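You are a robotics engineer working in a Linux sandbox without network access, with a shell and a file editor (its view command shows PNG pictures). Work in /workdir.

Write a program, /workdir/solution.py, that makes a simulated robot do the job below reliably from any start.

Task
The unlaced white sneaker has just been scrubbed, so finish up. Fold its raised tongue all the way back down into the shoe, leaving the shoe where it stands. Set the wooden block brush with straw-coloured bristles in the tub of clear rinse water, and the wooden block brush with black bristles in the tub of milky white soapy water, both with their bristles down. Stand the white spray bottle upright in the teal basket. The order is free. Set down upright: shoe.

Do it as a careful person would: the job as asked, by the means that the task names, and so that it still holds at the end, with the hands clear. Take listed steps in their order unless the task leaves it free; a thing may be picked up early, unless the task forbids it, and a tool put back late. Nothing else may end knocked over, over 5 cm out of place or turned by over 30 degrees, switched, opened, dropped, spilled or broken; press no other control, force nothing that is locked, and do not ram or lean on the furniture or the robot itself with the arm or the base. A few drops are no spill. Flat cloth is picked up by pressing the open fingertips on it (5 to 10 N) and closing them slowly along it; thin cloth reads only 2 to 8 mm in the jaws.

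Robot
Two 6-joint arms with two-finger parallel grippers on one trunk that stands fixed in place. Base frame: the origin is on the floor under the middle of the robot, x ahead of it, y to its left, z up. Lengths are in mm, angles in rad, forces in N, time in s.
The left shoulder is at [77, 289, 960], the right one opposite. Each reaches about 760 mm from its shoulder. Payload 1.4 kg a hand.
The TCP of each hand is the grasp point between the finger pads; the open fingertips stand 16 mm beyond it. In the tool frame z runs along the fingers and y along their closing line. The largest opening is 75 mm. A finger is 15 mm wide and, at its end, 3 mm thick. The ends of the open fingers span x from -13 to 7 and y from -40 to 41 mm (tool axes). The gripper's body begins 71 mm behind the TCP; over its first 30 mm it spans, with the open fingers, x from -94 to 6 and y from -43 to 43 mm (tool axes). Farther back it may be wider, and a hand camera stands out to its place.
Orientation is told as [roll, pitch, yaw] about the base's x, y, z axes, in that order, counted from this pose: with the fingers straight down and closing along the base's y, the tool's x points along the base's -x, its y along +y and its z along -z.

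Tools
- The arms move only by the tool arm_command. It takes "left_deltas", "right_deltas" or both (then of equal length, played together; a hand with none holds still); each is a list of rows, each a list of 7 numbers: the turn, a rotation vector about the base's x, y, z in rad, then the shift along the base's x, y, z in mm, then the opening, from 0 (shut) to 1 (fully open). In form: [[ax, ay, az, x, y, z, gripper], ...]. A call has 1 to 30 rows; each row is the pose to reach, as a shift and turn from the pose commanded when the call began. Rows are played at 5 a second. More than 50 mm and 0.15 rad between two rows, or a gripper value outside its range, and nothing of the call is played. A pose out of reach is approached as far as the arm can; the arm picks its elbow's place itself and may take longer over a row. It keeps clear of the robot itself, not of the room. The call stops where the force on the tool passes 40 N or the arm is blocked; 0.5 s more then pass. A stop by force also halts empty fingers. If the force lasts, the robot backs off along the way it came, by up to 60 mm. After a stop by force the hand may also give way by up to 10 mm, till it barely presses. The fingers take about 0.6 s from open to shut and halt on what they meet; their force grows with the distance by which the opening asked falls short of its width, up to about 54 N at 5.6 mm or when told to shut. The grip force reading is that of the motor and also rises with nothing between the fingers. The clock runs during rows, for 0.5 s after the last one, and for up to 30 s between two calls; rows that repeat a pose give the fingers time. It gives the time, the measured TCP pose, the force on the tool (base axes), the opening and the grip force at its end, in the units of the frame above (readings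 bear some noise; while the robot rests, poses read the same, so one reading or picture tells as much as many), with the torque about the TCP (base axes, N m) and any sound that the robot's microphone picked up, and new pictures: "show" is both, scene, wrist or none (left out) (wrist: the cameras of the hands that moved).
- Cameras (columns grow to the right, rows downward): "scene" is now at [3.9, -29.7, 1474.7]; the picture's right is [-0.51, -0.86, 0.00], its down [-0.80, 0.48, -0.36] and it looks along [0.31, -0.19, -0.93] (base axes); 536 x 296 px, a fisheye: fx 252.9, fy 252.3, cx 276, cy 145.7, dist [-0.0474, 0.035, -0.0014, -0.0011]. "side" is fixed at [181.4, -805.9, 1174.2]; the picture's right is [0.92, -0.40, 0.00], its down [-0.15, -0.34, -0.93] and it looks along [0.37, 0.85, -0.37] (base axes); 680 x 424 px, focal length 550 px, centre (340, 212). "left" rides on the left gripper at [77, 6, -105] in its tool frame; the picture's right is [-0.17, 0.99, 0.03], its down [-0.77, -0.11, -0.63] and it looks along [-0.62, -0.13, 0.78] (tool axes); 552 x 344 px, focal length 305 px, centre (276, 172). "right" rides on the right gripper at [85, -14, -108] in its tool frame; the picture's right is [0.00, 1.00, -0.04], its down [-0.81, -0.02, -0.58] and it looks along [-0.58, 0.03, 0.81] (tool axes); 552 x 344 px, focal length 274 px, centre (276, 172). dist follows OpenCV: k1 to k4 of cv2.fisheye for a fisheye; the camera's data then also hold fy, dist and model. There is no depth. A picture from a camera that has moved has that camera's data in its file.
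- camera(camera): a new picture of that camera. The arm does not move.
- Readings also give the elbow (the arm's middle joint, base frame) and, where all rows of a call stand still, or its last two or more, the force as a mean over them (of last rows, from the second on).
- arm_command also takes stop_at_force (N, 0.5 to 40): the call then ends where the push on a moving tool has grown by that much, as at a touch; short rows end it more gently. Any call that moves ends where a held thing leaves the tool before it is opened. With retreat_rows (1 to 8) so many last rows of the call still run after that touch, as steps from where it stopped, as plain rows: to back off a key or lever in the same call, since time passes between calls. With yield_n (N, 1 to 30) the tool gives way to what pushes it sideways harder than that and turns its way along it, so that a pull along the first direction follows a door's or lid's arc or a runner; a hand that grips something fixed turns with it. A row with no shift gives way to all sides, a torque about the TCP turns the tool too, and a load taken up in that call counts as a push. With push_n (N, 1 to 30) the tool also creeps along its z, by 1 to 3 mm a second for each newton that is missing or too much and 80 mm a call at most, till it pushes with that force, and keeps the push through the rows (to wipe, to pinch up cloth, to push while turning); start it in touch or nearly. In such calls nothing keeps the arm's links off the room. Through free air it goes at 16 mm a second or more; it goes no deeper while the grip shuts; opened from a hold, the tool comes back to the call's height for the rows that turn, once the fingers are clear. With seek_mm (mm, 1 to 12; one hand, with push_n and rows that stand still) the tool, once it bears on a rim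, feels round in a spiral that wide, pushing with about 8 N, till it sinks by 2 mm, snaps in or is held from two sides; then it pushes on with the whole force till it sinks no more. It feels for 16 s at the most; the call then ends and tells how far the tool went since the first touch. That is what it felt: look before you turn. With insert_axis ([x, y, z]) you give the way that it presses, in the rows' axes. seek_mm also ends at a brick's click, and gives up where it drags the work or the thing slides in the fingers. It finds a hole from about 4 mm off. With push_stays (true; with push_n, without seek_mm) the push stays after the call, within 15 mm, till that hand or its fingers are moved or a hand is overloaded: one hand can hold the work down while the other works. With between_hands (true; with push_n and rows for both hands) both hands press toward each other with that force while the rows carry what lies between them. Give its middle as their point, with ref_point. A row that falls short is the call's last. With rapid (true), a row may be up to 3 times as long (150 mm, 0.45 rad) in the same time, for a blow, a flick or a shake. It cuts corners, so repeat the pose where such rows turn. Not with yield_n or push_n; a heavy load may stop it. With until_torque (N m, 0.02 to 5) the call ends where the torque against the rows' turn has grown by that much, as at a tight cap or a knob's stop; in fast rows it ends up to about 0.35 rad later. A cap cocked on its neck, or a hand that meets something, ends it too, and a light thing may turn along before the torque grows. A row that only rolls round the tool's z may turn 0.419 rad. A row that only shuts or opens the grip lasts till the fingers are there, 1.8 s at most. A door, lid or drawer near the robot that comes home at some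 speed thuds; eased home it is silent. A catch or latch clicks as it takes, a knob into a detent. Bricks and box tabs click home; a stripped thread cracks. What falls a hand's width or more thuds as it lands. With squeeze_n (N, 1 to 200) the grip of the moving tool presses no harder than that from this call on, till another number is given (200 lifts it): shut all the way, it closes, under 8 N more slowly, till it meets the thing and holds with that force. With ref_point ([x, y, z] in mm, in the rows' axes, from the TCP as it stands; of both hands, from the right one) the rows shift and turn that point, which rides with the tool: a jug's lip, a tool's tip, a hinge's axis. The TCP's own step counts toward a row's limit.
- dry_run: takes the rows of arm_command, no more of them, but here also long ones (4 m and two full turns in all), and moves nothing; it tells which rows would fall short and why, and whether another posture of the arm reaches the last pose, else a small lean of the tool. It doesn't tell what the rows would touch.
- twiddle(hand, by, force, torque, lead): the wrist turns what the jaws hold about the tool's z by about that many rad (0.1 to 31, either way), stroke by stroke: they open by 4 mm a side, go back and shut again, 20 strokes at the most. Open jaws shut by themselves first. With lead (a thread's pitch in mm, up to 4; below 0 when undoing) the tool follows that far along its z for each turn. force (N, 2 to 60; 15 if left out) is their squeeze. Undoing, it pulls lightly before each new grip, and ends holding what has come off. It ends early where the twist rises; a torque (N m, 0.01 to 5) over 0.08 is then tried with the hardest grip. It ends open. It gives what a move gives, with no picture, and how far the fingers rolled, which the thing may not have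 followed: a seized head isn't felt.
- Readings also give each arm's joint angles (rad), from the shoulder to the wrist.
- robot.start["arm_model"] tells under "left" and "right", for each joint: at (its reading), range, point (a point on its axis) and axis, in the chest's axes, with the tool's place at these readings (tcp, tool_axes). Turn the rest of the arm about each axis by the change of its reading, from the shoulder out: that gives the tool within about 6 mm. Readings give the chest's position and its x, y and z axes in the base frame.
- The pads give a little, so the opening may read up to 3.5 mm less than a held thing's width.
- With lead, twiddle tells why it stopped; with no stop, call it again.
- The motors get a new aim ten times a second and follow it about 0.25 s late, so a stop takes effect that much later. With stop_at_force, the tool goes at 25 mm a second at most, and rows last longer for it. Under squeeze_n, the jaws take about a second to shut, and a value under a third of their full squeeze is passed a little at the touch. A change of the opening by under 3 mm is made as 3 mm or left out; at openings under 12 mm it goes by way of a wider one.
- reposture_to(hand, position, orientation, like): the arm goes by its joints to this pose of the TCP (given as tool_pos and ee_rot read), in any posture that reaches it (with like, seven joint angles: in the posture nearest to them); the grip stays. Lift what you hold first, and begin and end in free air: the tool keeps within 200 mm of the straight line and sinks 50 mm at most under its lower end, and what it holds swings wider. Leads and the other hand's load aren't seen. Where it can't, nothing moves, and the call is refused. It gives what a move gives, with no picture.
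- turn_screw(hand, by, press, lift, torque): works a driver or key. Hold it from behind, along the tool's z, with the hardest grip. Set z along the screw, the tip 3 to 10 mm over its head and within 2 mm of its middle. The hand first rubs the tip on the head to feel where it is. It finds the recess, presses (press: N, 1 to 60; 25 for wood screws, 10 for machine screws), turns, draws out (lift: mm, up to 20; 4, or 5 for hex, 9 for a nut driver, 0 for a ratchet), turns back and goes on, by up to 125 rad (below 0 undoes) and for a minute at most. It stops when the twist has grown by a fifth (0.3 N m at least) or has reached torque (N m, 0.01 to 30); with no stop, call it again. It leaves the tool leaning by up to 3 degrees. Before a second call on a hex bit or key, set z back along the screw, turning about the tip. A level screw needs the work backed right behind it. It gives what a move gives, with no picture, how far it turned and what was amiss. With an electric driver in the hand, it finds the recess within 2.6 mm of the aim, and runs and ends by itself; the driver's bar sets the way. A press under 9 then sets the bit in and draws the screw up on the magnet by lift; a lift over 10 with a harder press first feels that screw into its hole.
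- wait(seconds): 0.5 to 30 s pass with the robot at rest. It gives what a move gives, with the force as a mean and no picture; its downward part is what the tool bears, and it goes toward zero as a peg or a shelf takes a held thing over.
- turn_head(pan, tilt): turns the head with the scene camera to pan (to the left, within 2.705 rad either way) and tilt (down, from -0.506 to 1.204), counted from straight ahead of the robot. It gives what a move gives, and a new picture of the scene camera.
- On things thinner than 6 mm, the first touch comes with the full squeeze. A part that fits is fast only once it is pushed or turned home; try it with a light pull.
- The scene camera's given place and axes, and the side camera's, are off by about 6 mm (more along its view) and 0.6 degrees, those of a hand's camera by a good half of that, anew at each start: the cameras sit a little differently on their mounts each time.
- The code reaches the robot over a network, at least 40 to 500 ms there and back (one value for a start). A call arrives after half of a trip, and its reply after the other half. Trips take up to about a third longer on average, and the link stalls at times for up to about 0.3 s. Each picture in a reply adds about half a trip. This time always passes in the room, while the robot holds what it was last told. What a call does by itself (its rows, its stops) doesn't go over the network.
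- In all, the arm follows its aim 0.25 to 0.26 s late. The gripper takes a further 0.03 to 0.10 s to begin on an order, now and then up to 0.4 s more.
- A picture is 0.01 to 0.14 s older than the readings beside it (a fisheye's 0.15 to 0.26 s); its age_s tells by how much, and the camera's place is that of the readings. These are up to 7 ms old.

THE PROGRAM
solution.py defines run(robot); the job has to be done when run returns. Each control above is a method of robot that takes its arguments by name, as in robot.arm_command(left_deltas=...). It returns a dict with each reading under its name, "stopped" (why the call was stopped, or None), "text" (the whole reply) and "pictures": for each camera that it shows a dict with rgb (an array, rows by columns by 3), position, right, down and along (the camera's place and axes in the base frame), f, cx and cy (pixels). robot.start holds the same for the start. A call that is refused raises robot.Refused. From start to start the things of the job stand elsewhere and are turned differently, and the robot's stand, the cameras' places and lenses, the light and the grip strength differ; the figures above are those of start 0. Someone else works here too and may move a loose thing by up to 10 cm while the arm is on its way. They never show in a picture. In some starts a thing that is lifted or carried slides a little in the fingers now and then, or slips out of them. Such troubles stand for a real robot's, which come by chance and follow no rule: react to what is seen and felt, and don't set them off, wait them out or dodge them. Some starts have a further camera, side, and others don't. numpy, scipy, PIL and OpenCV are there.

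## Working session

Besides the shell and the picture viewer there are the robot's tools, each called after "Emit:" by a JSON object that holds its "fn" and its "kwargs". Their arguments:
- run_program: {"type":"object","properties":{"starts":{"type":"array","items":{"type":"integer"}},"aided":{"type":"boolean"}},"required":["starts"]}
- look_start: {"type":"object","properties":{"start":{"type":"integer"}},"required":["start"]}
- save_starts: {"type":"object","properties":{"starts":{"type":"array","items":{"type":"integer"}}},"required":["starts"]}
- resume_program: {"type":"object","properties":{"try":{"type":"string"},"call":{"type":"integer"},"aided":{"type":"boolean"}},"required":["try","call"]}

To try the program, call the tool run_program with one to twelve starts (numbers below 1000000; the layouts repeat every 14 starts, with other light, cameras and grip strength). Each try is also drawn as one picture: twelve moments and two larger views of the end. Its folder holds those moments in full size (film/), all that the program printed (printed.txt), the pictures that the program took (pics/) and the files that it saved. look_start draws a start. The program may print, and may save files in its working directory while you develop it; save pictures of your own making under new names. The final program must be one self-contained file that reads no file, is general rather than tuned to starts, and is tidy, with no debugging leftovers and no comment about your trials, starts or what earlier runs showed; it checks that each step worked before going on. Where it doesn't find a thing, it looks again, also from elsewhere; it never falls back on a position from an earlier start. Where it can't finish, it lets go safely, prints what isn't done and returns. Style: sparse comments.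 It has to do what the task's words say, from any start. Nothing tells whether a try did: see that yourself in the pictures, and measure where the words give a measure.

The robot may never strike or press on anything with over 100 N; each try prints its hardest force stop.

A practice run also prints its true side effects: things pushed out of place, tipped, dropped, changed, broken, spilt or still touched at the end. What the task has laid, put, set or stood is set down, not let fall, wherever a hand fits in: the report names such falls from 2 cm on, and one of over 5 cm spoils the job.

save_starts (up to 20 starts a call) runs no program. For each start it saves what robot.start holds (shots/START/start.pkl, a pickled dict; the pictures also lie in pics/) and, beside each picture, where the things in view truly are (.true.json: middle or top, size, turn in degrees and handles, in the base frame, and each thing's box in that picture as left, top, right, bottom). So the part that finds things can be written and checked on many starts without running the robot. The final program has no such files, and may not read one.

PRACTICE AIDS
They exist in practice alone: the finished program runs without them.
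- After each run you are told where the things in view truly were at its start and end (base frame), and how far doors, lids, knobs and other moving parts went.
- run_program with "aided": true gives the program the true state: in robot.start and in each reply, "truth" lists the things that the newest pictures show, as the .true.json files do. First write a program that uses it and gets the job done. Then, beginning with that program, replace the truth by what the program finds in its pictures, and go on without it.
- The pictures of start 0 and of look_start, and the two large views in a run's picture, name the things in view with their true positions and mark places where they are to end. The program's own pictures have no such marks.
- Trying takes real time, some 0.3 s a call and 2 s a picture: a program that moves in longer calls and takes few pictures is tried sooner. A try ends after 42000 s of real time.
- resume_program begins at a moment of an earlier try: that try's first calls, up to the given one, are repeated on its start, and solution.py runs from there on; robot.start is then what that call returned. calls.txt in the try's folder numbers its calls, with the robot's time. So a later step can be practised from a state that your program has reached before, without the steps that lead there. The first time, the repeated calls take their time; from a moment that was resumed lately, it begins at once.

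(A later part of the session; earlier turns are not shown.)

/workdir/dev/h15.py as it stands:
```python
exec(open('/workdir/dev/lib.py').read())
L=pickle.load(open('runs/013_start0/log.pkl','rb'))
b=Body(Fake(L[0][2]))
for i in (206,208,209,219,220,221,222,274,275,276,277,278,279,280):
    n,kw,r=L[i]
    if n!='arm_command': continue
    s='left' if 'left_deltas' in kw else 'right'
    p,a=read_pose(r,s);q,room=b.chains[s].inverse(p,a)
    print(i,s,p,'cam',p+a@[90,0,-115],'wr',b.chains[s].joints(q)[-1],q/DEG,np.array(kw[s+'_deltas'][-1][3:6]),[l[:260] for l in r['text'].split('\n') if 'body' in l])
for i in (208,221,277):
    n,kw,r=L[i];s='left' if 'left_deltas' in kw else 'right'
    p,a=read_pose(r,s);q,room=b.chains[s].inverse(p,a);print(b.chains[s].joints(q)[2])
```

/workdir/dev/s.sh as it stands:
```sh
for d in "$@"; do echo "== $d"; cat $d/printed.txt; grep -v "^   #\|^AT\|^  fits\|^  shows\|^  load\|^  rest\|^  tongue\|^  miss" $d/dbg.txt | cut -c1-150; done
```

Emit:
{"fn": "run_program", "kwargs": {"starts": [100,101,103,105,106,107,108,109,110,111,112,113], "aided": true}}

```text
start 100: the program ran to its end; ended at 451 s after 191 calls; force stops 0; side effects: none; picture: runs/016_start100/film.png
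truly, at the start (base frame, mm): sneaker tongue middle [497.0, -19.0, 916.0], turned to 100.4 degrees (shut 0.0, open 115.0); pale shoe brush middle [514.0, -273.0, 800.0], turned -154.0 degrees; rinse box top [707.0, -296.0, 784.0], turned -85.0 degrees; black bristle brush middle [465.0, -196.0, 799.0], turned 72.0 degrees; suds box top [697.0, -138.0, 784.0], turned -91.0 degrees; shoe cleaner bottle middle [398.0, 243.0, 854.0], turned 9.0 degrees; shoe cleaner spray top middle [398.0, 243.0, 927.0], turned 9.0 degrees; shoe cleaner spray button middle [398.0, 243.0, 952.0], slid to -0.0 (shut 0.0, open 6.0); teal basket middle [661.0, 218.0, 846.0], turned 95.0 degrees; rinse water box middle [707.0, -296.0, 815.0], turned -85.0 degrees; unlaced white sneaker middle [593.0, 0.0, 836.0], turned -169.0 degrees; soapy water box middle [697.0, -138.0, 813.0], turned -91.0 degrees; black trainer middle [726.0, -534.0, 836.0], turned 98.0 degrees
truly, at the end (base frame, mm): sneaker tongue middle [604.0, 2.0, 885.0], turned to -0.0 degrees (shut 0.0, open 115.0); pale shoe brush middle [704.0, -300.0, 804.0], turned -176.0 degrees; rinse box top [707.0, -296.0, 784.0], turned -85.0 degrees; black bristle brush middle [696.0, -138.0, 805.0], turned -1.0 degrees; suds box top [697.0, -138.0, 784.0], turned -91.0 degrees; shoe cleaner bottle middle [664.0, 215.0, 858.0], turned 18.0 degrees
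truly, parts that move: sneaker tongue turns from 0 (shut) to 115 (open) degrees: 100.4 at the start, -0 to 100.4 on the way, -0 at the end; shoe cleaner spray button slides from 0 (shut) to 6 (open) mm: -0 at the start, -0 to -0 on the way, -0 at the end

start 101: the program ran to its end; ended at 433 s after 175 calls; force stops 0; side effects: none; picture: runs/016_start101/film.png
truly, at the start (base frame, mm): sneaker tongue middle [414.0, -30.0, 911.0], turned to 100.4 degrees (shut 0.0, open 115.0); pale shoe brush middle [329.0, -333.0, 794.0], turned -23.0 degrees; rinse box top [548.0, -170.0, 780.0], turned -87.0 degrees; black bristle brush middle [340.0, -223.0, 793.0], turned -148.0 degrees; suds box top [538.0, -330.0, 780.0], turned 75.0 degrees; shoe cleaner bottle middle [335.0, 133.0, 850.0], turned 92.0 degrees; basket top [597.0, 217.0, 780.0], turned -10.0 degrees; soapy water box middle [538.0, -330.0, 806.0], turned 75.0 degrees; shoe cleaner spray top middle [335.0, 133.0, 922.0], turned 92.0 degrees; shoe cleaner spray button middle [335.0, 133.0, 947.0], slid to -0.0 (shut 0.0, open 6.0); rinse water box middle [548.0, -170.0, 808.0], turned -87.0 degrees; teal basket middle [597.0, 217.0, 841.0], turned -10.0 degrees; black trainer middle [532.0, -564.0, 832.0], turned 84.0 degrees; unlaced white sneaker middle [508.0, -6.0, 832.0], turned -166.0 degrees; black trainer middle [651.0, -567.0, 832.0], turned 86.0 degrees
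truly, at the end (base frame, mm): sneaker tongue middle [519.0, -4.0, 880.0], turned to -0.0 degrees (shut 0.0, open 115.0); pale shoe brush middle [557.0, -170.0, 798.0], turned 2.0 degrees; rinse box top [548.0, -170.0, 780.0], turned -87.0 degrees; black bristle brush middle [540.0, -329.0, 799.0], turned 165.0 degrees; suds box top [538.0, -330.0, 780.0], turned 75.0 degrees; shoe cleaner bottle middle [579.0, 218.0, 854.0], turned 114.0 degrees; black trainer middle [532.0, -564.0, 832.0], turned 84.0 degrees; soapy water box middle [538.0, -330.0, 806.0], turned 75.0 degrees
truly, parts that move: sneaker tongue turns from 0 (shut) to 115 (open) degrees: 100.4 at the start, -0 to 100.4 on the way, -0 at the end; shoe cleaner spray button slides from 0 (shut) to 6 (open) mm: -0 at the start, -0 to -0 on the way, -0 at the end

start 103: the program ran to its end; ended at 303 s after 154 calls; force stops 0; side effects: none; picture: runs/016_start103/film.png
truly, at the start (base frame, mm): sneaker tongue middle [449.0, 24.0, 801.0], turned to 92.3 degrees (shut 0.0, open 115.0); pale shoe brush middle [452.0, -252.0, 695.0], turned 13.0 degrees; rinse box top [580.0, -112.0, 683.0], turned -56.0 degrees; black bristle brush middle [429.0, -135.0, 694.0], turned -7.0 degrees; suds box top [597.0, -261.0, 683.0], turned 89.0 degrees; shoe cleaner bottle middle [337.0, 37.0, 743.0], turned 101.0 degrees; shoe cleaner spray button middle [337.0, 37.0, 827.0], slid to -0.0 (shut 0.0, open 5.0); shoe cleaner spray top middle [337.0, 37.0, 806.0], turned 101.0 degrees; rinse water box middle [580.0, -112.0, 706.0], turned -56.0 degrees; soapy water box middle [597.0, -261.0, 705.0], turned 89.0 degrees; unlaced white sneaker middle [525.0, 25.0, 728.0], turned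 -179.0 degrees; teal basket middle [541.0, 204.0, 736.0], turned 85.0 degrees
truly, at the end (base frame, mm): sneaker tongue middle [536.0, 24.0, 770.0], turned to -0.0 degrees (shut 0.0, open 115.0); pale shoe brush middle [584.0, -114.0, 698.0], turned 35.0 degrees; rinse box top [580.0, -112.0, 683.0], turned -56.0 degrees; black bristle brush middle [601.0, -259.0, 699.0], turned 0.0 degrees; suds box top [597.0, -261.0, 683.0], turned 89.0 degrees; shoe cleaner bottle middle [549.0, 198.0, 747.0], turned 119.0 degrees; basket top [541.0, 204.0, 683.0], turned 85.0 degrees
truly, parts that move: sneaker tongue turns from 0 (shut) to 115 (open) degrees: 92.3 at the start, -0 to 92.3 on the way, -0 at the end; shoe cleaner spray button slides from 0 (shut) to 5 (open) mm: -0 at the start, -0 to -0 on the way, -0 at the end

start 105: the program ran to its end; ended at 454 s after 196 calls; force stops 0; side effects: none; picture: runs/016_start105/film.png
truly, at the start (base frame, mm): sneaker tongue middle [452.0, 132.0, 911.0], turned to 97.4 degrees (shut 0.0, open 115.0); pale shoe brush middle [436.0, -289.0, 794.0], turned 46.0 degrees; rinse box top [668.0, -174.0, 779.0], turned -90.0 degrees; black bristle brush middle [353.0, -65.0, 793.0], turned 93.0 degrees; suds box top [636.0, -9.0, 779.0], turned -71.0 degrees; shoe cleaner bottle middle [309.0, 400.0, 848.0], turned 127.0 degrees; shoe cleaner spray top middle [309.0, 400.0, 920.0], turned 127.0 degrees; shoe cleaner spray button middle [309.0, 400.0, 944.0], slid to -0.0 (shut 0.0, open 6.0); teal basket middle [574.0, 357.0, 838.0], turned -63.0 degrees; unlaced white sneaker middle [546.0, 136.0, 830.0], turned -178.0 degrees; rinse water box middle [668.0, -174.0, 809.0], turned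 -90.0 degrees; black trainer middle [703.0, -404.0, 830.0], turned 100.0 degrees; soapy water box middle [636.0, -9.0, 807.0], turned -71.0 degrees; black trainer middle [808.0, -371.0, 830.0], turned 97.0 degrees
truly, at the end (base frame, mm): sneaker tongue middle [557.0, 136.0, 878.0], turned to -0.0 degrees (shut 0.0, open 115.0); pale shoe brush middle [673.0, -177.0, 799.0], turned 1.0 degrees; rinse box top [668.0, -174.0, 779.0], turned -90.0 degrees; black bristle brush middle [642.0, -7.0, 799.0], turned 21.0 degrees; suds box top [636.0, -9.0, 779.0], turned -71.0 degrees; shoe cleaner bottle middle [580.0, 358.0, 852.0], turned 120.0 degrees; shoe cleaner spray button middle [580.0, 358.0, 948.0], slid to -0.0 (shut 0.0, open 6.0); shoe cleaner spray top middle [580.0, 358.0, 924.0], turned 120.0 degrees; teal basket middle [574.0, 357.0, 838.0], turned -63.0 degrees
truly, parts that move: sneaker tongue turns from 0 (shut) to 115 (open) degrees: 97.4 at the start, -0 to 97.4 on the way, -0 at the end; shoe cleaner spray button slides from 0 (shut) to 6 (open) mm: -0 at the start, -0 to -0 on the way, -0 at the end

start 106: the program ran to its end; ended at 307 s after 156 calls; force stops 0; side effects: none; picture: runs/016_start106/film.png
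truly, at the start (base frame, mm): sneaker tongue middle [393.0, 29.0, 903.0], turned to 100.4 degrees (shut 0.0, open 115.0); pale shoe brush middle [400.0, -294.0, 790.0], turned 121.0 degrees; rinse box top [505.0, -133.0, 775.0], turned -86.0 degrees; black bristle brush middle [283.0, -93.0, 788.0], turned -13.0 degrees; suds box top [552.0, -303.0, 774.0], turned -99.0 degrees; shoe cleaner bottle middle [350.0, 267.0, 843.0], turned -114.0 degrees; shoe cleaner spray top middle [350.0, 267.0, 913.0], turned -114.0 degrees; shoe cleaner spray button middle [350.0, 267.0, 938.0], slid to -0.0 (shut 0.0, open 6.0); teal basket middle [533.0, 234.0, 836.0], turned 97.0 degrees; soapy water box middle [552.0, -303.0, 800.0], turned -99.0 degrees; rinse water box middle [505.0, -133.0, 805.0], turned -86.0 degrees; black trainer middle [527.0, -526.0, 825.0], turned 88.0 degrees; unlaced white sneaker middle [488.0, 20.0, 825.0], turned 175.0 degrees; black trainer middle [640.0, -518.0, 825.0], turned 85.0 degrees
truly, at the end (base frame, mm): sneaker tongue middle [501.0, 18.0, 873.0], turned to -0.0 degrees (shut 0.0, open 115.0); pale shoe brush middle [509.0, -133.0, 795.0], turned -176.0 degrees; rinse box top [505.0, -133.0, 775.0], turned -86.0 degrees; black bristle brush middle [555.0, -303.0, 794.0], turned -9.0 degrees; suds box top [552.0, -303.0, 774.0], turned -99.0 degrees; shoe cleaner bottle middle [541.0, 234.0, 847.0], turned -112.0 degrees; basket top [533.0, 234.0, 775.0], turned 97.0 degrees; black trainer middle [527.0, -526.0, 825.0], turned 88.0 degrees; sponge middle [482.0, -731.0, 787.0]; shoe cleaner spray button middle [541.0, 234.0, 942.0], slid to -0.0 (shut 0.0, open 6.0); shoe cleaner spray top middle [541.0, 234.0, 918.0], turned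 -112.0 degrees
truly, parts that move: sneaker tongue turns from 0 (shut) to 115 (open) degrees: 100.4 at the start, -0 to 100.4 on the way, -0 at the end; shoe cleaner spray button slides from 0 (shut) to 6 (open) mm: -0 at the start, -0 to -0 on the way, -0 at the end

start 107: the program ran to its end; ended at 315 s after 154 calls; force stops 0; side effects: none; picture: runs/016_start107/film.png
truly, at the start (base frame, mm): sneaker tongue middle [454.0, 55.0, 902.0], turned to 94.9 degrees (shut 0.0, open 115.0); pale shoe brush middle [383.0, -231.0, 784.0], turned 3.0 degrees; rinse box top [623.0, -254.0, 769.0], turned -78.0 degrees; black bristle brush middle [402.0, -46.0, 783.0], turned 8.0 degrees; suds box top [622.0, -98.0, 769.0], turned 82.0 degrees; shoe cleaner bottle middle [387.0, 297.0, 838.0], turned -105.0 degrees; basket top [586.0, 272.0, 769.0], turned 16.0 degrees; shoe cleaner spray top middle [387.0, 297.0, 909.0], turned -105.0 degrees; shoe cleaner spray button middle [387.0, 297.0, 933.0], slid to -0.0 (shut 0.0, open 6.0); teal basket middle [586.0, 272.0, 830.0], turned 16.0 degrees; rinse water box middle [623.0, -254.0, 799.0], turned -78.0 degrees; unlaced white sneaker middle [544.0, 53.0, 820.0], turned 178.0 degrees; black trainer middle [627.0, -486.0, 820.0], turned 88.0 degrees; soapy water box middle [622.0, -98.0, 797.0], turned 82.0 degrees; black trainer middle [745.0, -470.0, 820.0], turned 91.0 degrees
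truly, at the end (base frame, mm): sneaker tongue middle [556.0, 52.0, 867.0], turned to -0.0 degrees (shut 0.0, open 115.0); pale shoe brush middle [623.0, -253.0, 789.0], turned 12.0 degrees; rinse box top [623.0, -254.0, 769.0], turned -78.0 degrees; black bristle brush middle [619.0, -94.0, 789.0], turned -7.0 degrees; suds box top [622.0, -98.0, 769.0], turned 82.0 degrees; shoe cleaner bottle middle [569.0, 264.0, 842.0], turned -107.0 degrees; shoe cleaner spray button middle [569.0, 264.0, 937.0], slid to -0.0 (shut 0.0, open 6.0); shoe cleaner spray top middle [569.0, 264.0, 913.0], turned -107.0 degrees
truly, parts that move: sneaker tongue turns from 0 (shut) to 115 (open) degrees: 94.9 at the start, -0 to 94.9 on the way, -0 at the end; shoe cleaner spray button slides from 0 (shut) to 6 (open) mm: -0 at the start, -0 to -0 on the way, -0 at the end

start 108: the program ran to its end; ended at 326 s after 158 calls; force stops 0; side effects: none; picture: runs/016_start108/film.png
truly, at the start (base frame, mm): sneaker tongue middle [416.0, 53.0, 808.0], turned to 109.6 degrees (shut 0.0, open 115.0); pale shoe brush middle [357.0, -251.0, 710.0], turned -28.0 degrees; rinse box top [529.0, -230.0, 697.0], turned -87.0 degrees; black bristle brush middle [459.0, -91.0, 710.0], turned -68.0 degrees; suds box top [597.0, -90.0, 697.0], turned -91.0 degrees; shoe cleaner bottle middle [329.0, 77.0, 759.0], turned -72.0 degrees; basket top [536.0, 252.0, 697.0], turned 4.0 degrees; shoe cleaner spray button middle [329.0, 77.0, 846.0], slid to -0.0 (shut 0.0, open 5.0); shoe cleaner spray top middle [329.0, 77.0, 824.0], turned -72.0 degrees; rinse water box middle [529.0, -230.0, 722.0], turned -87.0 degrees; soapy water box middle [597.0, -90.0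, 722.0], turned -91.0 degrees; unlaced white sneaker middle [511.0, 62.0, 743.0], turned -175.0 degrees; teal basket middle [536.0, 252.0, 753.0], turned 4.0 degrees
truly, at the end (base frame, mm): sneaker tongue middle [521.0, 62.0, 787.0], turned to -0.0 degrees (shut 0.0, open 115.0); pale shoe brush middle [530.0, -227.0, 713.0], turned 3.0 degrees; rinse box top [529.0, -230.0, 697.0], turned -87.0 degrees; black bristle brush middle [602.0, -85.0, 715.0], turned -2.0 degrees; suds box top [597.0, -90.0, 697.0], turned -91.0 degrees; shoe cleaner bottle middle [521.0, 245.0, 763.0], turned -36.0 degrees; shoe cleaner spray button middle [521.0, 245.0, 850.0], slid to -0.0 (shut 0.0, open 5.0)
truly, parts that move: sneaker tongue turns from 0 (shut) to 115 (open) degrees: 109.6 at the start, -0 to 109.6 on the way, -0 at the end; shoe cleaner spray button slides from 0 (shut) to 5 (open) mm: -0 at the start, -0 to -0 on the way, -0 at the end

start 109: the program ran to its end; ended at 307 s after 155 calls; force stops 0; side effects: none; picture: runs/016_start109/film.png
truly, at the start (base frame, mm): sneaker tongue middle [413.0, 117.0, 901.0], turned to 113.5 degrees (shut 0.0, open 115.0); pale shoe brush middle [376.0, -313.0, 798.0], turned 49.0 degrees; rinse box top [599.0, -61.0, 782.0], turned -89.0 degrees; black bristle brush middle [395.0, -116.0, 795.0], turned 19.0 degrees; suds box top [613.0, -212.0, 781.0], turned -84.0 degrees; shoe cleaner bottle middle [289.0, 159.0, 851.0], turned -91.0 degrees; basket top [503.0, 315.0, 781.0], turned -171.0 degrees; shoe cleaner spray top middle [289.0, 159.0, 922.0], turned -91.0 degrees; shoe cleaner spray button middle [289.0, 159.0, 947.0], slid to -0.0 (shut 0.0, open 6.0); teal basket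 middle [503.0, 315.0, 839.0], turned -171.0 degrees; soapy water box middle [613.0, -212.0, 807.0], turned -84.0 degrees; black trainer middle [656.0, -436.0, 833.0], turned 99.0 degrees; rinse water box middle [599.0, -61.0, 813.0], turned -89.0 degrees; unlaced white sneaker middle [520.0, 96.0, 833.0], turned 169.0 degrees; black trainer middle [767.0, -421.0, 833.0], turned 97.0 degrees
truly, at the end (base frame, mm): sneaker tongue middle [532.0, 94.0, 881.0], turned to -0.0 degrees (shut 0.0, open 115.0); pale shoe brush middle [599.0, -61.0, 802.0], turned 0.0 degrees; rinse box top [599.0, -61.0, 782.0], turned -89.0 degrees; black bristle brush middle [609.0, -214.0, 801.0], turned 5.0 degrees; suds box top [613.0, -212.0, 781.0], turned -84.0 degrees; shoe cleaner bottle middle [488.0, 308.0, 855.0], turned -60.0 degrees; shoe cleaner spray button middle [488.0, 308.0, 951.0], slid to -0.0 (shut 0.0, open 6.0); shoe cleaner spray top middle [488.0, 308.0, 926.0], turned -60.0 degrees; teal basket middle [503.0, 315.0, 839.0], turned -171.0 degrees
truly, parts that move: sneaker tongue turns from 0 (shut) to 115 (open) degrees: 113.5 at the start, -0 to 113.5 on the way, -0 at the end; shoe cleaner spray button slides from 0 (shut) to 6 (open) mm: -0 at the start, -0 to -0 on the way, -0 at the end

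start 110: the program ran to its end; ended at 324 s after 161 calls; force stops 0; side effects: none; picture: runs/016_start110/film.png
truly, at the start (base frame, mm): sneaker tongue middle [471.0, 34.0, 798.0], turned to 92.6 degrees (shut 0.0, open 115.0); pale shoe brush middle [378.0, -358.0, 692.0], turned 83.0 degrees; rinse box top [598.0, -244.0, 679.0], turned -98.0 degrees; black bristle brush middle [453.0, -89.0, 692.0], turned -126.0 degrees; suds box top [626.0, -99.0, 679.0], turned -96.0 degrees; shoe cleaner bottle middle [401.0, 282.0, 740.0], turned 104.0 degrees; shoe cleaner spray button middle [401.0, 282.0, 825.0], slid to -0.0 (shut 0.0, open 5.0); shoe cleaner spray top middle [401.0, 282.0, 803.0], turned 104.0 degrees; teal basket middle [563.0, 215.0, 731.0], turned -82.0 degrees; unlaced white sneaker middle [548.0, 35.0, 725.0], turned -179.0 degrees; rinse water box middle [598.0, -244.0, 704.0], turned -98.0 degrees
truly, at the end (base frame, mm): sneaker tongue middle [558.0, 35.0, 767.0], turned to -0.0 degrees (shut 0.0, open 115.0); pale shoe brush middle [601.0, -246.0, 696.0], turned -8.0 degrees; rinse box top [598.0, -244.0, 679.0], turned -98.0 degrees; black bristle brush middle [625.0, -95.0, 697.0], turned 174.0 degrees; suds box top [626.0, -99.0, 679.0], turned -96.0 degrees; shoe cleaner bottle middle [574.0, 213.0, 744.0], turned 94.0 degrees
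truly, parts that move: sneaker tongue turns from 0 (shut) to 115 (open) degrees: 92.6 at the start, -0 to 92.6 on the way, -0 at the end; shoe cleaner spray button slides from 0 (shut) to 5 (open) mm: -0 at the start, -0 to -0 on the way, -0 at the end

start 111: the program ran to its end; ended at 355 s after 160 calls; force stops 0; side effects: none; picture: runs/016_start111/film.png
truly, at the start (base frame, mm): sneaker tongue middle [469.0, 74.0, 891.0], turned to 110.0 degrees (shut 0.0, open 115.0); pale shoe brush middle [498.0, -181.0, 787.0], turned -56.0 degrees; rinse box top [684.0, -206.0, 771.0], turned 96.0 degrees; black bristle brush middle [384.0, 0.0, 784.0], turned -82.0 degrees; suds box top [656.0, -62.0, 771.0], turned 89.0 degrees; shoe cleaner bottle middle [393.0, 284.0, 839.0], turned 128.0 degrees; shoe cleaner spray top middle [393.0, 284.0, 909.0], turned 128.0 degrees; shoe cleaner spray button middle [393.0, 284.0, 933.0], slid to -0.0 (shut 0.0, open 6.0); teal basket middle [556.0, 286.0, 827.0], turned -90.0 degrees; rinse water box middle [684.0, -206.0, 801.0], turned 96.0 degrees; black trainer middle [705.0, -436.0, 821.0], turned 99.0 degrees; soapy water box middle [656.0, -62.0, 797.0], turned 89.0 degrees; unlaced white sneaker middle [572.0, 79.0, 822.0], turned -177.0 degrees; black trainer middle [812.0, -417.0, 821.0], turned 92.0 degrees
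truly, at the end (base frame, mm): sneaker tongue middle [584.0, 79.0, 868.0], turned to -0.0 degrees (shut 0.0, open 115.0); pale shoe brush middle [689.0, -205.0, 791.0], turned 6.0 degrees; rinse box top [684.0, -206.0, 771.0], turned 96.0 degrees; black bristle brush middle [659.0, -59.0, 790.0], turned 180.0 degrees; suds box top [656.0, -62.0, 771.0], turned 89.0 degrees; shoe cleaner bottle middle [564.0, 283.0, 843.0], turned 128.0 degrees; basket top [556.0, 286.0, 771.0], turned -90.0 degrees; shoe cleaner spray button middle [564.0, 283.0, 937.0], slid to -0.0 (shut 0.0, open 6.0); shoe cleaner spray top middle [564.0, 283.0, 913.0], turned 128.0 degrees
truly, parts that move: sneaker tongue turns from 0 (shut) to 115 (open) degrees: 110 at the start, -0 to 110 on the way, -0 at the end; shoe cleaner spray button slides from 0 (shut) to 6 (open) mm: -0 at the start, -0 to -0 on the way, -0 at the end

start 112: the program ran to its end; ended at 426 s after 169 calls; force stops 0; side effects: none; picture: runs/016_start112/film.png
truly, at the start (base frame, mm): sneaker tongue middle [507.0, -7.0, 830.0], turned to 96.9 degrees (shut 0.0, open 115.0); pale shoe brush middle [418.0, -286.0, 721.0], turned -123.0 degrees; rinse box top [632.0, -304.0, 708.0], turned -111.0 degrees; black bristle brush middle [407.0, -46.0, 720.0], turned -56.0 degrees; suds box top [662.0, -164.0, 708.0], turned -81.0 degrees; shoe cleaner bottle middle [507.0, 78.0, 772.0], turned 17.0 degrees; shoe cleaner spray button middle [507.0, 78.0, 860.0], slid to -0.0 (shut 0.0, open 5.0); shoe cleaner spray top middle [507.0, 78.0, 837.0], turned 17.0 degrees; unlaced white sneaker middle [591.0, -17.0, 756.0], turned 173.0 degrees
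truly, at the end (base frame, mm): sneaker tongue middle [601.0, -19.0, 799.0], turned to -0.0 degrees (shut 0.0, open 115.0); pale shoe brush middle [634.0, -302.0, 725.0], turned 160.0 degrees; rinse box top [632.0, -304.0, 708.0], turned -111.0 degrees; black bristle brush middle [666.0, -162.0, 725.0], turned 12.0 degrees; suds box top [662.0, -164.0, 708.0], turned -81.0 degrees; shoe cleaner bottle middle [668.0, 156.0, 776.0], turned 81.0 degrees; basket top [661.0, 161.0, 709.0], turned -78.0 degrees
truly, parts that move: sneaker tongue turns from 0 (shut) to 115 (open) degrees: 96.9 at the start, -0 to 96.9 on the way, -0 at the end; shoe cleaner spray button slides from 0 (shut) to 5 (open) mm: -0 at the start, -0 to -0 on the way, -0 at the end

start 113: the program ran to its end; ended at 363 s after 162 calls; force stops 0; side effects: none; picture: runs/016_start113/film.png
truly, at the start (base frame, mm): sneaker tongue middle [510.0, 26.0, 797.0], turned to 112.6 degrees (shut 0.0, open 115.0); pale shoe brush middle [463.0, -235.0, 702.0], turned 155.0 degrees; rinse box top [666.0, -242.0, 690.0], turned -90.0 degrees; black bristle brush middle [448.0, -78.0, 702.0], turned -168.0 degrees; suds box top [651.0, -104.0, 690.0], turned -88.0 degrees; shoe cleaner bottle middle [429.0, 95.0, 751.0], turned 10.0 degrees; shoe cleaner spray button middle [429.0, 95.0, 836.0], slid to -0.0 (shut 0.0, open 5.0); shoe cleaner spray top middle [429.0, 95.0, 814.0], turned 10.0 degrees; unlaced white sneaker middle [602.0, 52.0, 736.0], turned -165.0 degrees; teal basket middle [651.0, 247.0, 743.0], turned 180.0 degrees
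truly, at the end (base frame, mm): sneaker tongue middle [612.0, 54.0, 778.0], turned to -0.0 degrees (shut 0.0, open 115.0); pale shoe brush middle [661.0, -241.0, 706.0], turned -180.0 degrees; rinse box top [666.0, -242.0, 690.0], turned -90.0 degrees; black bristle brush middle [654.0, -100.0, 707.0], turned -178.0 degrees; suds box top [651.0, -104.0, 690.0], turned -88.0 degrees; shoe cleaner bottle middle [655.0, 243.0, 755.0], turned 31.0 degrees; basket top [651.0, 247.0, 690.0], turned 180.0 degrees
truly, parts that move: sneaker tongue turns from 0 (shut) to 115 (open) degrees: 112.6 at the start, -0 to 112.6 on the way, -0 at the end; shoe cleaner spray button slides from 0 (shut) to 5 (open) mm: -0 at the start, -0 to -0 on the way, -0 at the end
```

```bash
cd /workdir; sort -n /tmp/mem.txt | tail -1; sh dev/s.sh runs/016* | grep -v "^grip\|^cpu"; grep -h "leant\|thud\|sound\|touch\|body" runs/01[56]*/dbg.txt | cut -c1-260 | head -20
```

```text
3296
== runs/016_start100
== runs/016_start101
MISHAP the straw brush is not where it was
MISHAP the hand does not get to its place
== runs/016_start103
== runs/016_start105
MISHAP stopped in row 5 (left hand): the held thing left the tool; the commanded pose is now the measured one
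MISHAP the black brush is not where it was
== runs/016_start106
== runs/016_start107
== runs/016_start108
== runs/016_start109
== runs/016_start110
== runs/016_start111
== runs/016_start112
MISHAP the straw brush is not where it was
== runs/016_start113
   #76 l 22 d [189.7  49.5   3. ] at [508.6  -7.2 909.1] F [-5.3  5.2  0.3] w 12.30 0.10 heard: thud
   #75 l 20 d [172.9   2.2   2.2] at [588.3 115.7 795.2] F [-6.6  2.5  2.5] w 11.90 0.10 heard: thud
   #75 l 20 d [171.9   0.9   2. ] at [524.6  24.3 788.5] F [-4.7  3.7  2.3] w 11.60 0.40 heard: thud
   #76 l 22 d [193.4   6.7   3.3] at [546.7 133.6 904.1] F [-4.5  0.9  1.3] w 12.20 0.40 heard: thud
   #76 l 22 d [196.  -14.2   6. ] at [478.   12.2 906.2] F [-4.   3.5  2.4] w 12.20 0.70 heard: thud
   #109 l 23 d [194.1  39.5   5. ] at [590.3  -9.  924.4] F [-4.1  2.5 -0.2] w 11.80 0.10 heard: thud
   #76 l 22 d [189.4  50.3   3. ] at [507.   -6.7 908.7] F [-5.9  4.4  0.1] w 12.00 0.00 heard: thud
   #105 r 15 d [-35.4 119.7 -92.7] at [ 247.3 -297.8  897.8] F [ 1.2 -0.8  1. ] w 56.00 0.10 right hand out of reach, approached as far as the arm can: row 11 (row 11: the arm would meet the robot's body; short by 8.0 mm and 0.07 rad)
   #106 r 6 d [ -2.6  20.3 -18.2] at [ 247.3 -297.7  897.8] F [ 2.6 -0.6  1.3] w 56.00 0.10 right hand out of reach, approached as far as the arm can: row 1 (row 1: the arm would meet the robot's body; short by 4.0 mm and 0.035 rad)
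   #107 r 6 d [ -2.6  20.2 -18.2] at [ 247.3 -297.7  897.8] F [ 2.2 -1.2  1.2] w 56.00 0.20 right hand out of reach, approached as far as the arm can: row 1 (row 1: the arm would meet the robot's body; short by 4.0 mm and 0.035 rad)
   #75 l 20 d [172.1   1.    2.3] at [525.2  23.9 788.2] F [-6.4  4.   2.3] w 11.90 0.20 heard: thud
   #97 l 22 d [193.1   8.4   3.2] at [547.  134.7 904.1] F [-5.   1.7  0.4] w 11.80 0.20 heard: thud
   #76 l 22 d [195.7 -13.4   6.4] at [478.5  11.3 906.3] F [-4.5  3.2  2. ] w 12.20 0.20 heard: thud
   #74 l 22 d [191.   -6.8   3.2] at [544.5  54.7 886.6] F [-7.2  3.6  1.4] w 12.10 0.50 heard: thud
   #78 l 21 d [177.1  16.    3.1] at [508.8  60.  808.7] F [-4.6  3.1  2.5] w 11.70 0.30 heard: thud
   #74 l 22 d [189.6 -36.8   2.9] at [519.3  91.1 910. ] F [-5.2  1.7  1.5] w 11.50 0.00 heard: thud
   #77 l 20 d [173.7   4.2   4.4] at [543.2  21.4 803.8] F [-4.5  2.8  1.5] w 11.60 0.00 heard: thud
   #75 l 22 d [189.1   7.3   3.2] at [572.4  73.6 897.2] F [-5.7  2.6  0.9] w 11.80 0.10 heard: thud
   #76 l 21 d [177.7 -19.7   3.2] at [591.8 -22.7 826.2] F [-6.2  3.4  0.7] w 12.20 0.00 heard: thud
   #77 l 20 d [167.7  45.1   3.2] at [602.7  52.1 798.8] F [-6.3  3.7  1.1] w 11.80 0.00 heard: thud
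```

View /workdir/runs/016_start108/film.png

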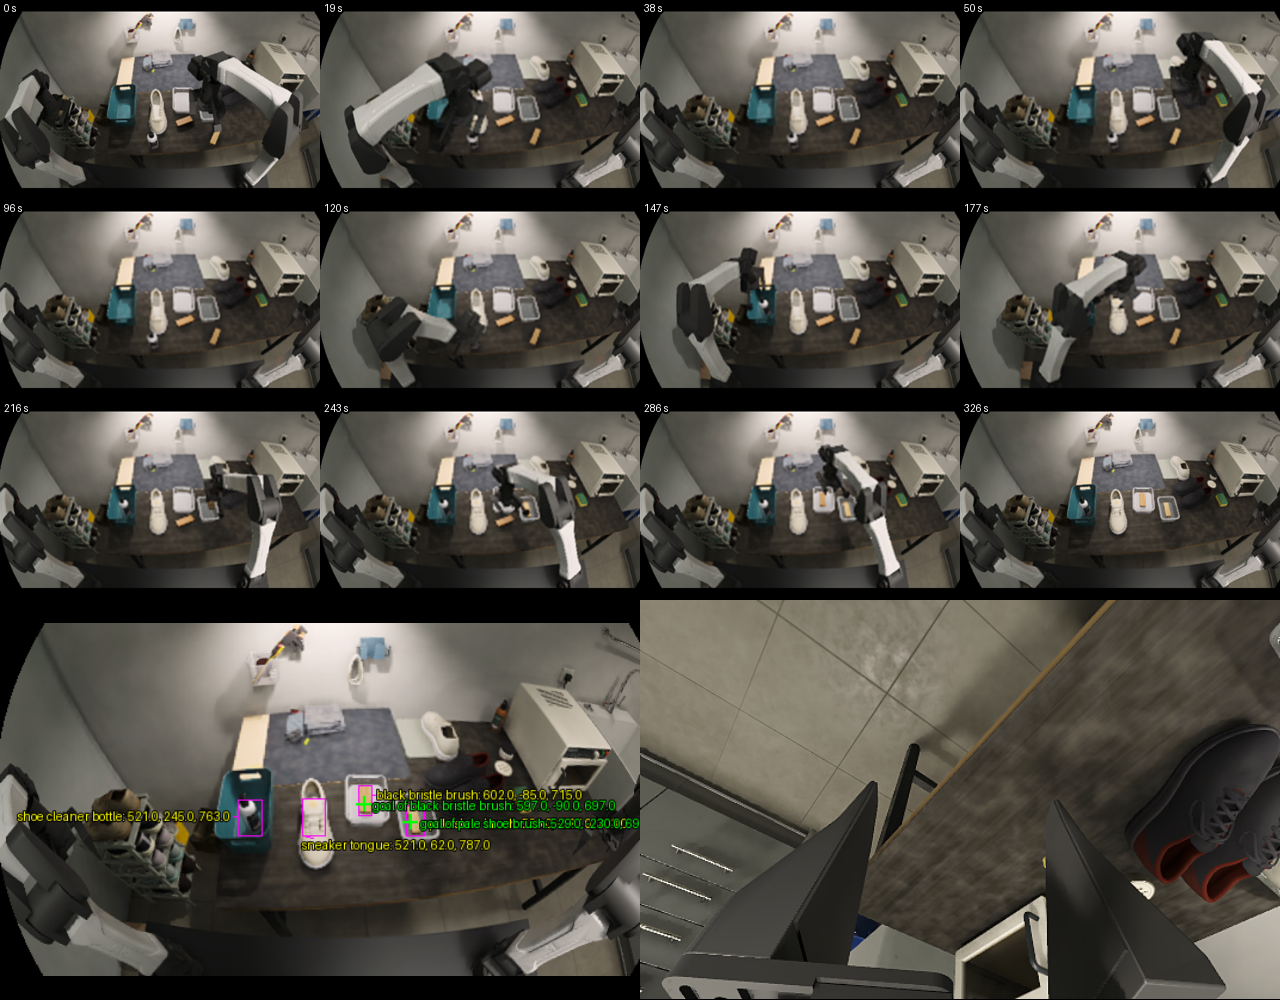

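```bash
cd /workdir && export OMP_NUM_THREADS=1; grep -n "" runs/016_start101/dbg.txt | sed -n 125,185p | cut -c1-170; sed -i "s#runs/013_start0#runs/016_start101#; s/(206,208,209,219,220,221,222,274,275,276,277,278,279,280)/(105,)/; s/(208,221,277)/(105,)/" dev/h15.py; python3 dev/h15.py;  grep -B4 -A14 "MISHAP stopped" runs/016_start105/dbg.txt | cut -c1-170
```

```text
125:  shows rinse tub 0.85 [-0.3  0.3  0.4] -0.23
126:AT rinse tub 0.75 [ 547.9 -170.2  810.3] 2.40 roll 0 table 778.1 [-0.1 -0.2  1.8 -0.6 -2.1 -1.4 -1. ]
127:   #87 r 11 d [-186.6 -145.   -27.6] at [ 302.6 -330.8  928.6] F [ 3.3 -0.3  1.4] w 75.00 0.20
128:   #88 camera right
129:  shows straw brush 0.82 [ 0.8  0.9 -0.2] 0.11
130:AT straw brush 0.88 [ 328.4 -332.9  796.9] 157.17 roll 0 table 778.2 [-0.6  0.1  2.1  0.2 -0.6 -0.1 -0.7]
131:grip straw brush rinse tub 47.52 right [0.4 0.  0. ] 34.00 22.67 24.85
132:   #89 r 8 d [  9.8   4.  -48.1] at [ 314.1 -327.2  880.6] F [ 2.1 -0.6  0.7] w 68.00 0.00
133:   #90 camera right
134:  shows straw brush 0.85 [ 1.3  0.1 -0.1] 0.06
135:   #91 r 7 d [  8.7  -3.1 -41.4] at [ 323.3 -329.9  841.4] F [ 0.3 -0.3  1.5] w 68.00 0.00
136:  miss [ 1.5  0.4 -0.5] 1.61
137:   #92 camera right
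138:  shows straw brush 0.03 [-0.3  1.5 -0. ] 0.53
139:   #93 r 7 d [-8.6  3.6 41.1] at [ 311.2 -326.7  876.9] F [ 2.4 -0.1 -2.1] w 68.00 0.00
140:MISHAP the straw brush is not where it was
141:   #94 r 11 d [176.6 140.7  77.1] at [ 489.1 -188.3  960.4] F [-7.1 -1.7 -3.3] w 68.00 0.10
142:   #95 r 3 d [0. 0. 0.] at [ 489.8 -189.4  960.4] F [ 0.1 -1.1 -0.3] w 75.00 0.00
143:   #96 camera right
144:  shows rinse tub 0.85 [-0.1 -0.3  0.8] -0.06
145:AT rinse tub 0.77 [ 548.3 -170.3  810. ] 2.47 roll 0 table 777.9 [ 0.3 -0.3  1.5 -0.5 -2.  -1.2 -1. ]
146:   #97 r 11 d [-185.7 -144.1  -27.8] at [ 303.3 -329.9  929. ] F [2.3 0.5 0.6] w 75.00 0.10
147:   #98 camera right
148:   #99 r 12 d [-8.8 72.2 43.3] at [ 296.8 -257.8  972. ] F [ 2.6 -0.6  0.6] w 75.00 0.10
149:   #100 camera right
150:   #101 r 12 d [-47.8 -65.   -0.7] at [ 248.  -322.8  973.3] F [2.5 1.2 1.1] w 75.00 0.00
151:   #102 camera right
152:   #103 r 12 d [ 32.6 -74.3   0.4] at [ 278.  -396.   971.2] F [-1.1  1.5 -2. ] w 75.00 0.10
153:   #104 camera right
154:  fits straw brush 0.00 0.97@285,-295 0.06@183,-381 0.05@183,-388
155:  fits straw brush 1.57 0.33@287,-294 0.07@160,-384 0.07@160,-383 0.33@287,-294 0.06@142,-478
156:  fits straw brush 3.14 0.05@155,-416 0.06@138,-417 0.05@328,-247 0.14@508,-472 0.15@505,-484
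157:AT straw brush 0.97 [ 285.7 -295.2  796.8] 156.72 roll 0 table 777.7 [-0.3 -0.2  1.9 -0.3 -0.7 -0.2 -0.8]
158:grip straw brush rinse tub 28.73 right [0.3 0.3 0. ] 22.00 3.67 25.06
159:   #105 r 15 d [-35.4 119.7 -92.7] at [ 247.3 -297.8  897.8] F [ 1.2 -0.8  1. ] w 56.00 0.10 right hand out of reach, approached as far as the arm can: row 11 (row 11
160:   #106 r 6 d [ -2.6  20.3 -18.2] at [ 247.3 -297.7  897.8] F [ 2.6 -0.6  1.3] w 56.00 0.10 right hand out of reach, approached as far as the arm can: row 1 (row 1: t
161:   #107 r 6 d [ -2.6  20.2 -18.2] at [ 247.3 -297.7  897.8] F [ 2.2 -1.2  1.2] w 56.00 0.20 right hand out of reach, approached as far as the arm can: row 1 (row 1: t
162:MISHAP the hand does not get to its place
163:   #108 r 12 d [242.9 111.7  59.1] at [ 488.3 -188.9  959.2] F [-6.8 -1.3 -2.8] w 56.00 0.10
164:   #109 r 3 d [0. 0. 0.] at [ 488.5 -189.6  959.4] F [0.8 0.1 0.8] w 75.00 0.10
165:   #110 camera right
166:  shows rinse tub 0.85 [-0.3 -0.3  0.6] -0.13
167:AT rinse tub 0.81 [ 548.6 -170.3  809.6] 2.34 roll 0 table 777.7 [ 0.6 -0.3  1.1 -0.7 -1.7 -0.8 -0.9]
168:   #111 r 11 d [-229.2 -109.5  -28.1] at [ 261.6 -294.3  928.7] F [2.9 0.4 0.9] w 75.00 0.00
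169:   #112 camera right
170:  shows straw brush 0.85 [-0.1  0.4  0.2] 0.12
171:AT straw brush 0.90 [ 285.6 -295.2  796.7] 156.74 roll 0 table 777.8 [-0.4 -0.2  1.9 -0.3 -0.4 -0.1 -0.7]
172:grip straw brush rinse tub 28.99 right [0.3 0.3 0. ] 22.00 3.77 25.21
173:   #113 r 8 d [-16.4  18.2 -49.1] at [ 244.7 -277.6  879.9] F [ 1.9 -1.1 -0.9] w 56.00 0.10
174:   #114 camera right
175:  shows straw brush 0.86 [ 0.6 -0.  -0. ] 0.15
176:   #115 r 7 d [  6.7  -2.5 -41.2] at [ 252.9 -279.5  839.8] F [-0.5  1.5  1.9] w 56.00 0.10
177:  miss [ 1.7  0.4 -1.7] 2.43
178:   #116 camera right
179:  shows straw brush 0.84 [0.5 0.2 0.1] 0.11
180:   #117 r 7 d [  6.1  -2.5 -35.5] at [ 258.8 -283.1  804. ] F [-0.7  1.9  2.2] w 56.00 0.10
181:  miss [ 1.5 -0.7 -1.9] 2.56
182:   #118 camera right
183:  shows straw brush 0.76 [ 0.9 -0.2  0.2] 0.23
184:AT straw brush 0.91 [ 285.6 -295.   796.8] 156.76 roll 0 table 777.9 [-0.4 -0.   1.9 -0.2 -0.4 -0.2 -0.7]
185:   #119 r 3 d [0. 0. 0.] at [ 257.9 -283.7  802.7] F [0.8 2.  1.5] w 32.80 36.90
105 right [ 247.3 -297.8  897.8] cam [ 131.8 -275.5  984.3] wr [ 246.7 -287.2 1069.5] [   3.9  111.2 -126.1  -60.5   -6.6  -11. ] [-35.4 119.7 -92.7] ["right hand out of reach, approached as far as the arm can: row 11 (row 11: the arm would meet the robot's body; short by 8.0 mm and 0.07 rad)"]
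[ 228.1 -288.4 1141.1]
  shows bottle 0.54 [-2.3 -0.2  1.2] 1.09
AT bottle 0.66 [309.8 400.2 863.4] -2.12 roll 0 table 774.1 [ 0.8  0.2  1.2 -0.   0.3  0.2  0.5]
   #51 l 3 d [0. 0. 0.] at [306.5 399.  878.8] F [-0.6  0.4  1.5] w 51.30 22.30
   #52 l 21 d [260.9 -43.2 160.4] at [303.4 396.4 960.4] F [0.4 0.1 0.2] w 28.10 0.00 stopped in row 5 (left hand): the held thing left the tool; the commanded pose is no
MISHAP stopped in row 5 (left hand): the held thing left the tool; the commanded pose is now the measured one
   #53 l 3 d [0. 0. 0.] at [303.2 396.9 960.4] F [-0.4 -0.4 -0.2] w 72.60 0.10
   #54 l 8 d [-1.2  0.1 59.9] at [ 301.6  397.3 1017.7] F [-1.3 -1.2 -2. ] w 72.60 0.10
   #55 l 16 d [205.8 -31.4  -7.5] at [ 507.3  366.4 1014.5] F [-5.9  1.4 -2.3] w 72.60 0.00
   #56 l 3 d [0. 0. 0.] at [ 507.1  367.2 1014.8] F [ 0.2 -0.3  0.5] w 74.90 0.10
   #57 camera left
  shows basket 0.62 [-0.8  1.5  0.7] 0.56
AT basket 0.70 [574.2 356.5 838.2] 115.91 roll 0 table 774.2 [ 0.2 -0.5  1.1 -1.1  1.3 -1.4  0.8]
   #58 l 15 d [-234.1   20.4    5.8] at [ 275.9  387.9 1016.2] F [3.5 0.4 1.9] w 74.90 0.00
   #59 camera left
   #60 l 16 d [-62.8  66.6  35.9] at [ 211.7  454.5 1055.2] F [2.5 0.  0.3] w 74.90 0.10
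   #61 camera left
   #62 l 15 d [ -25.8 -102.3  -14. ] at [ 185.1  349.8 1041.5] F [ 0.2 -0.1  2.4] w 74.90 0.10
   #63 camera left
   #64 l 15 d [ 88.7 -56.3  13.7] at [ 272.9  293.1 1052.5] F [-0.6  1.1 -2.1] w 74.90 0.00
```

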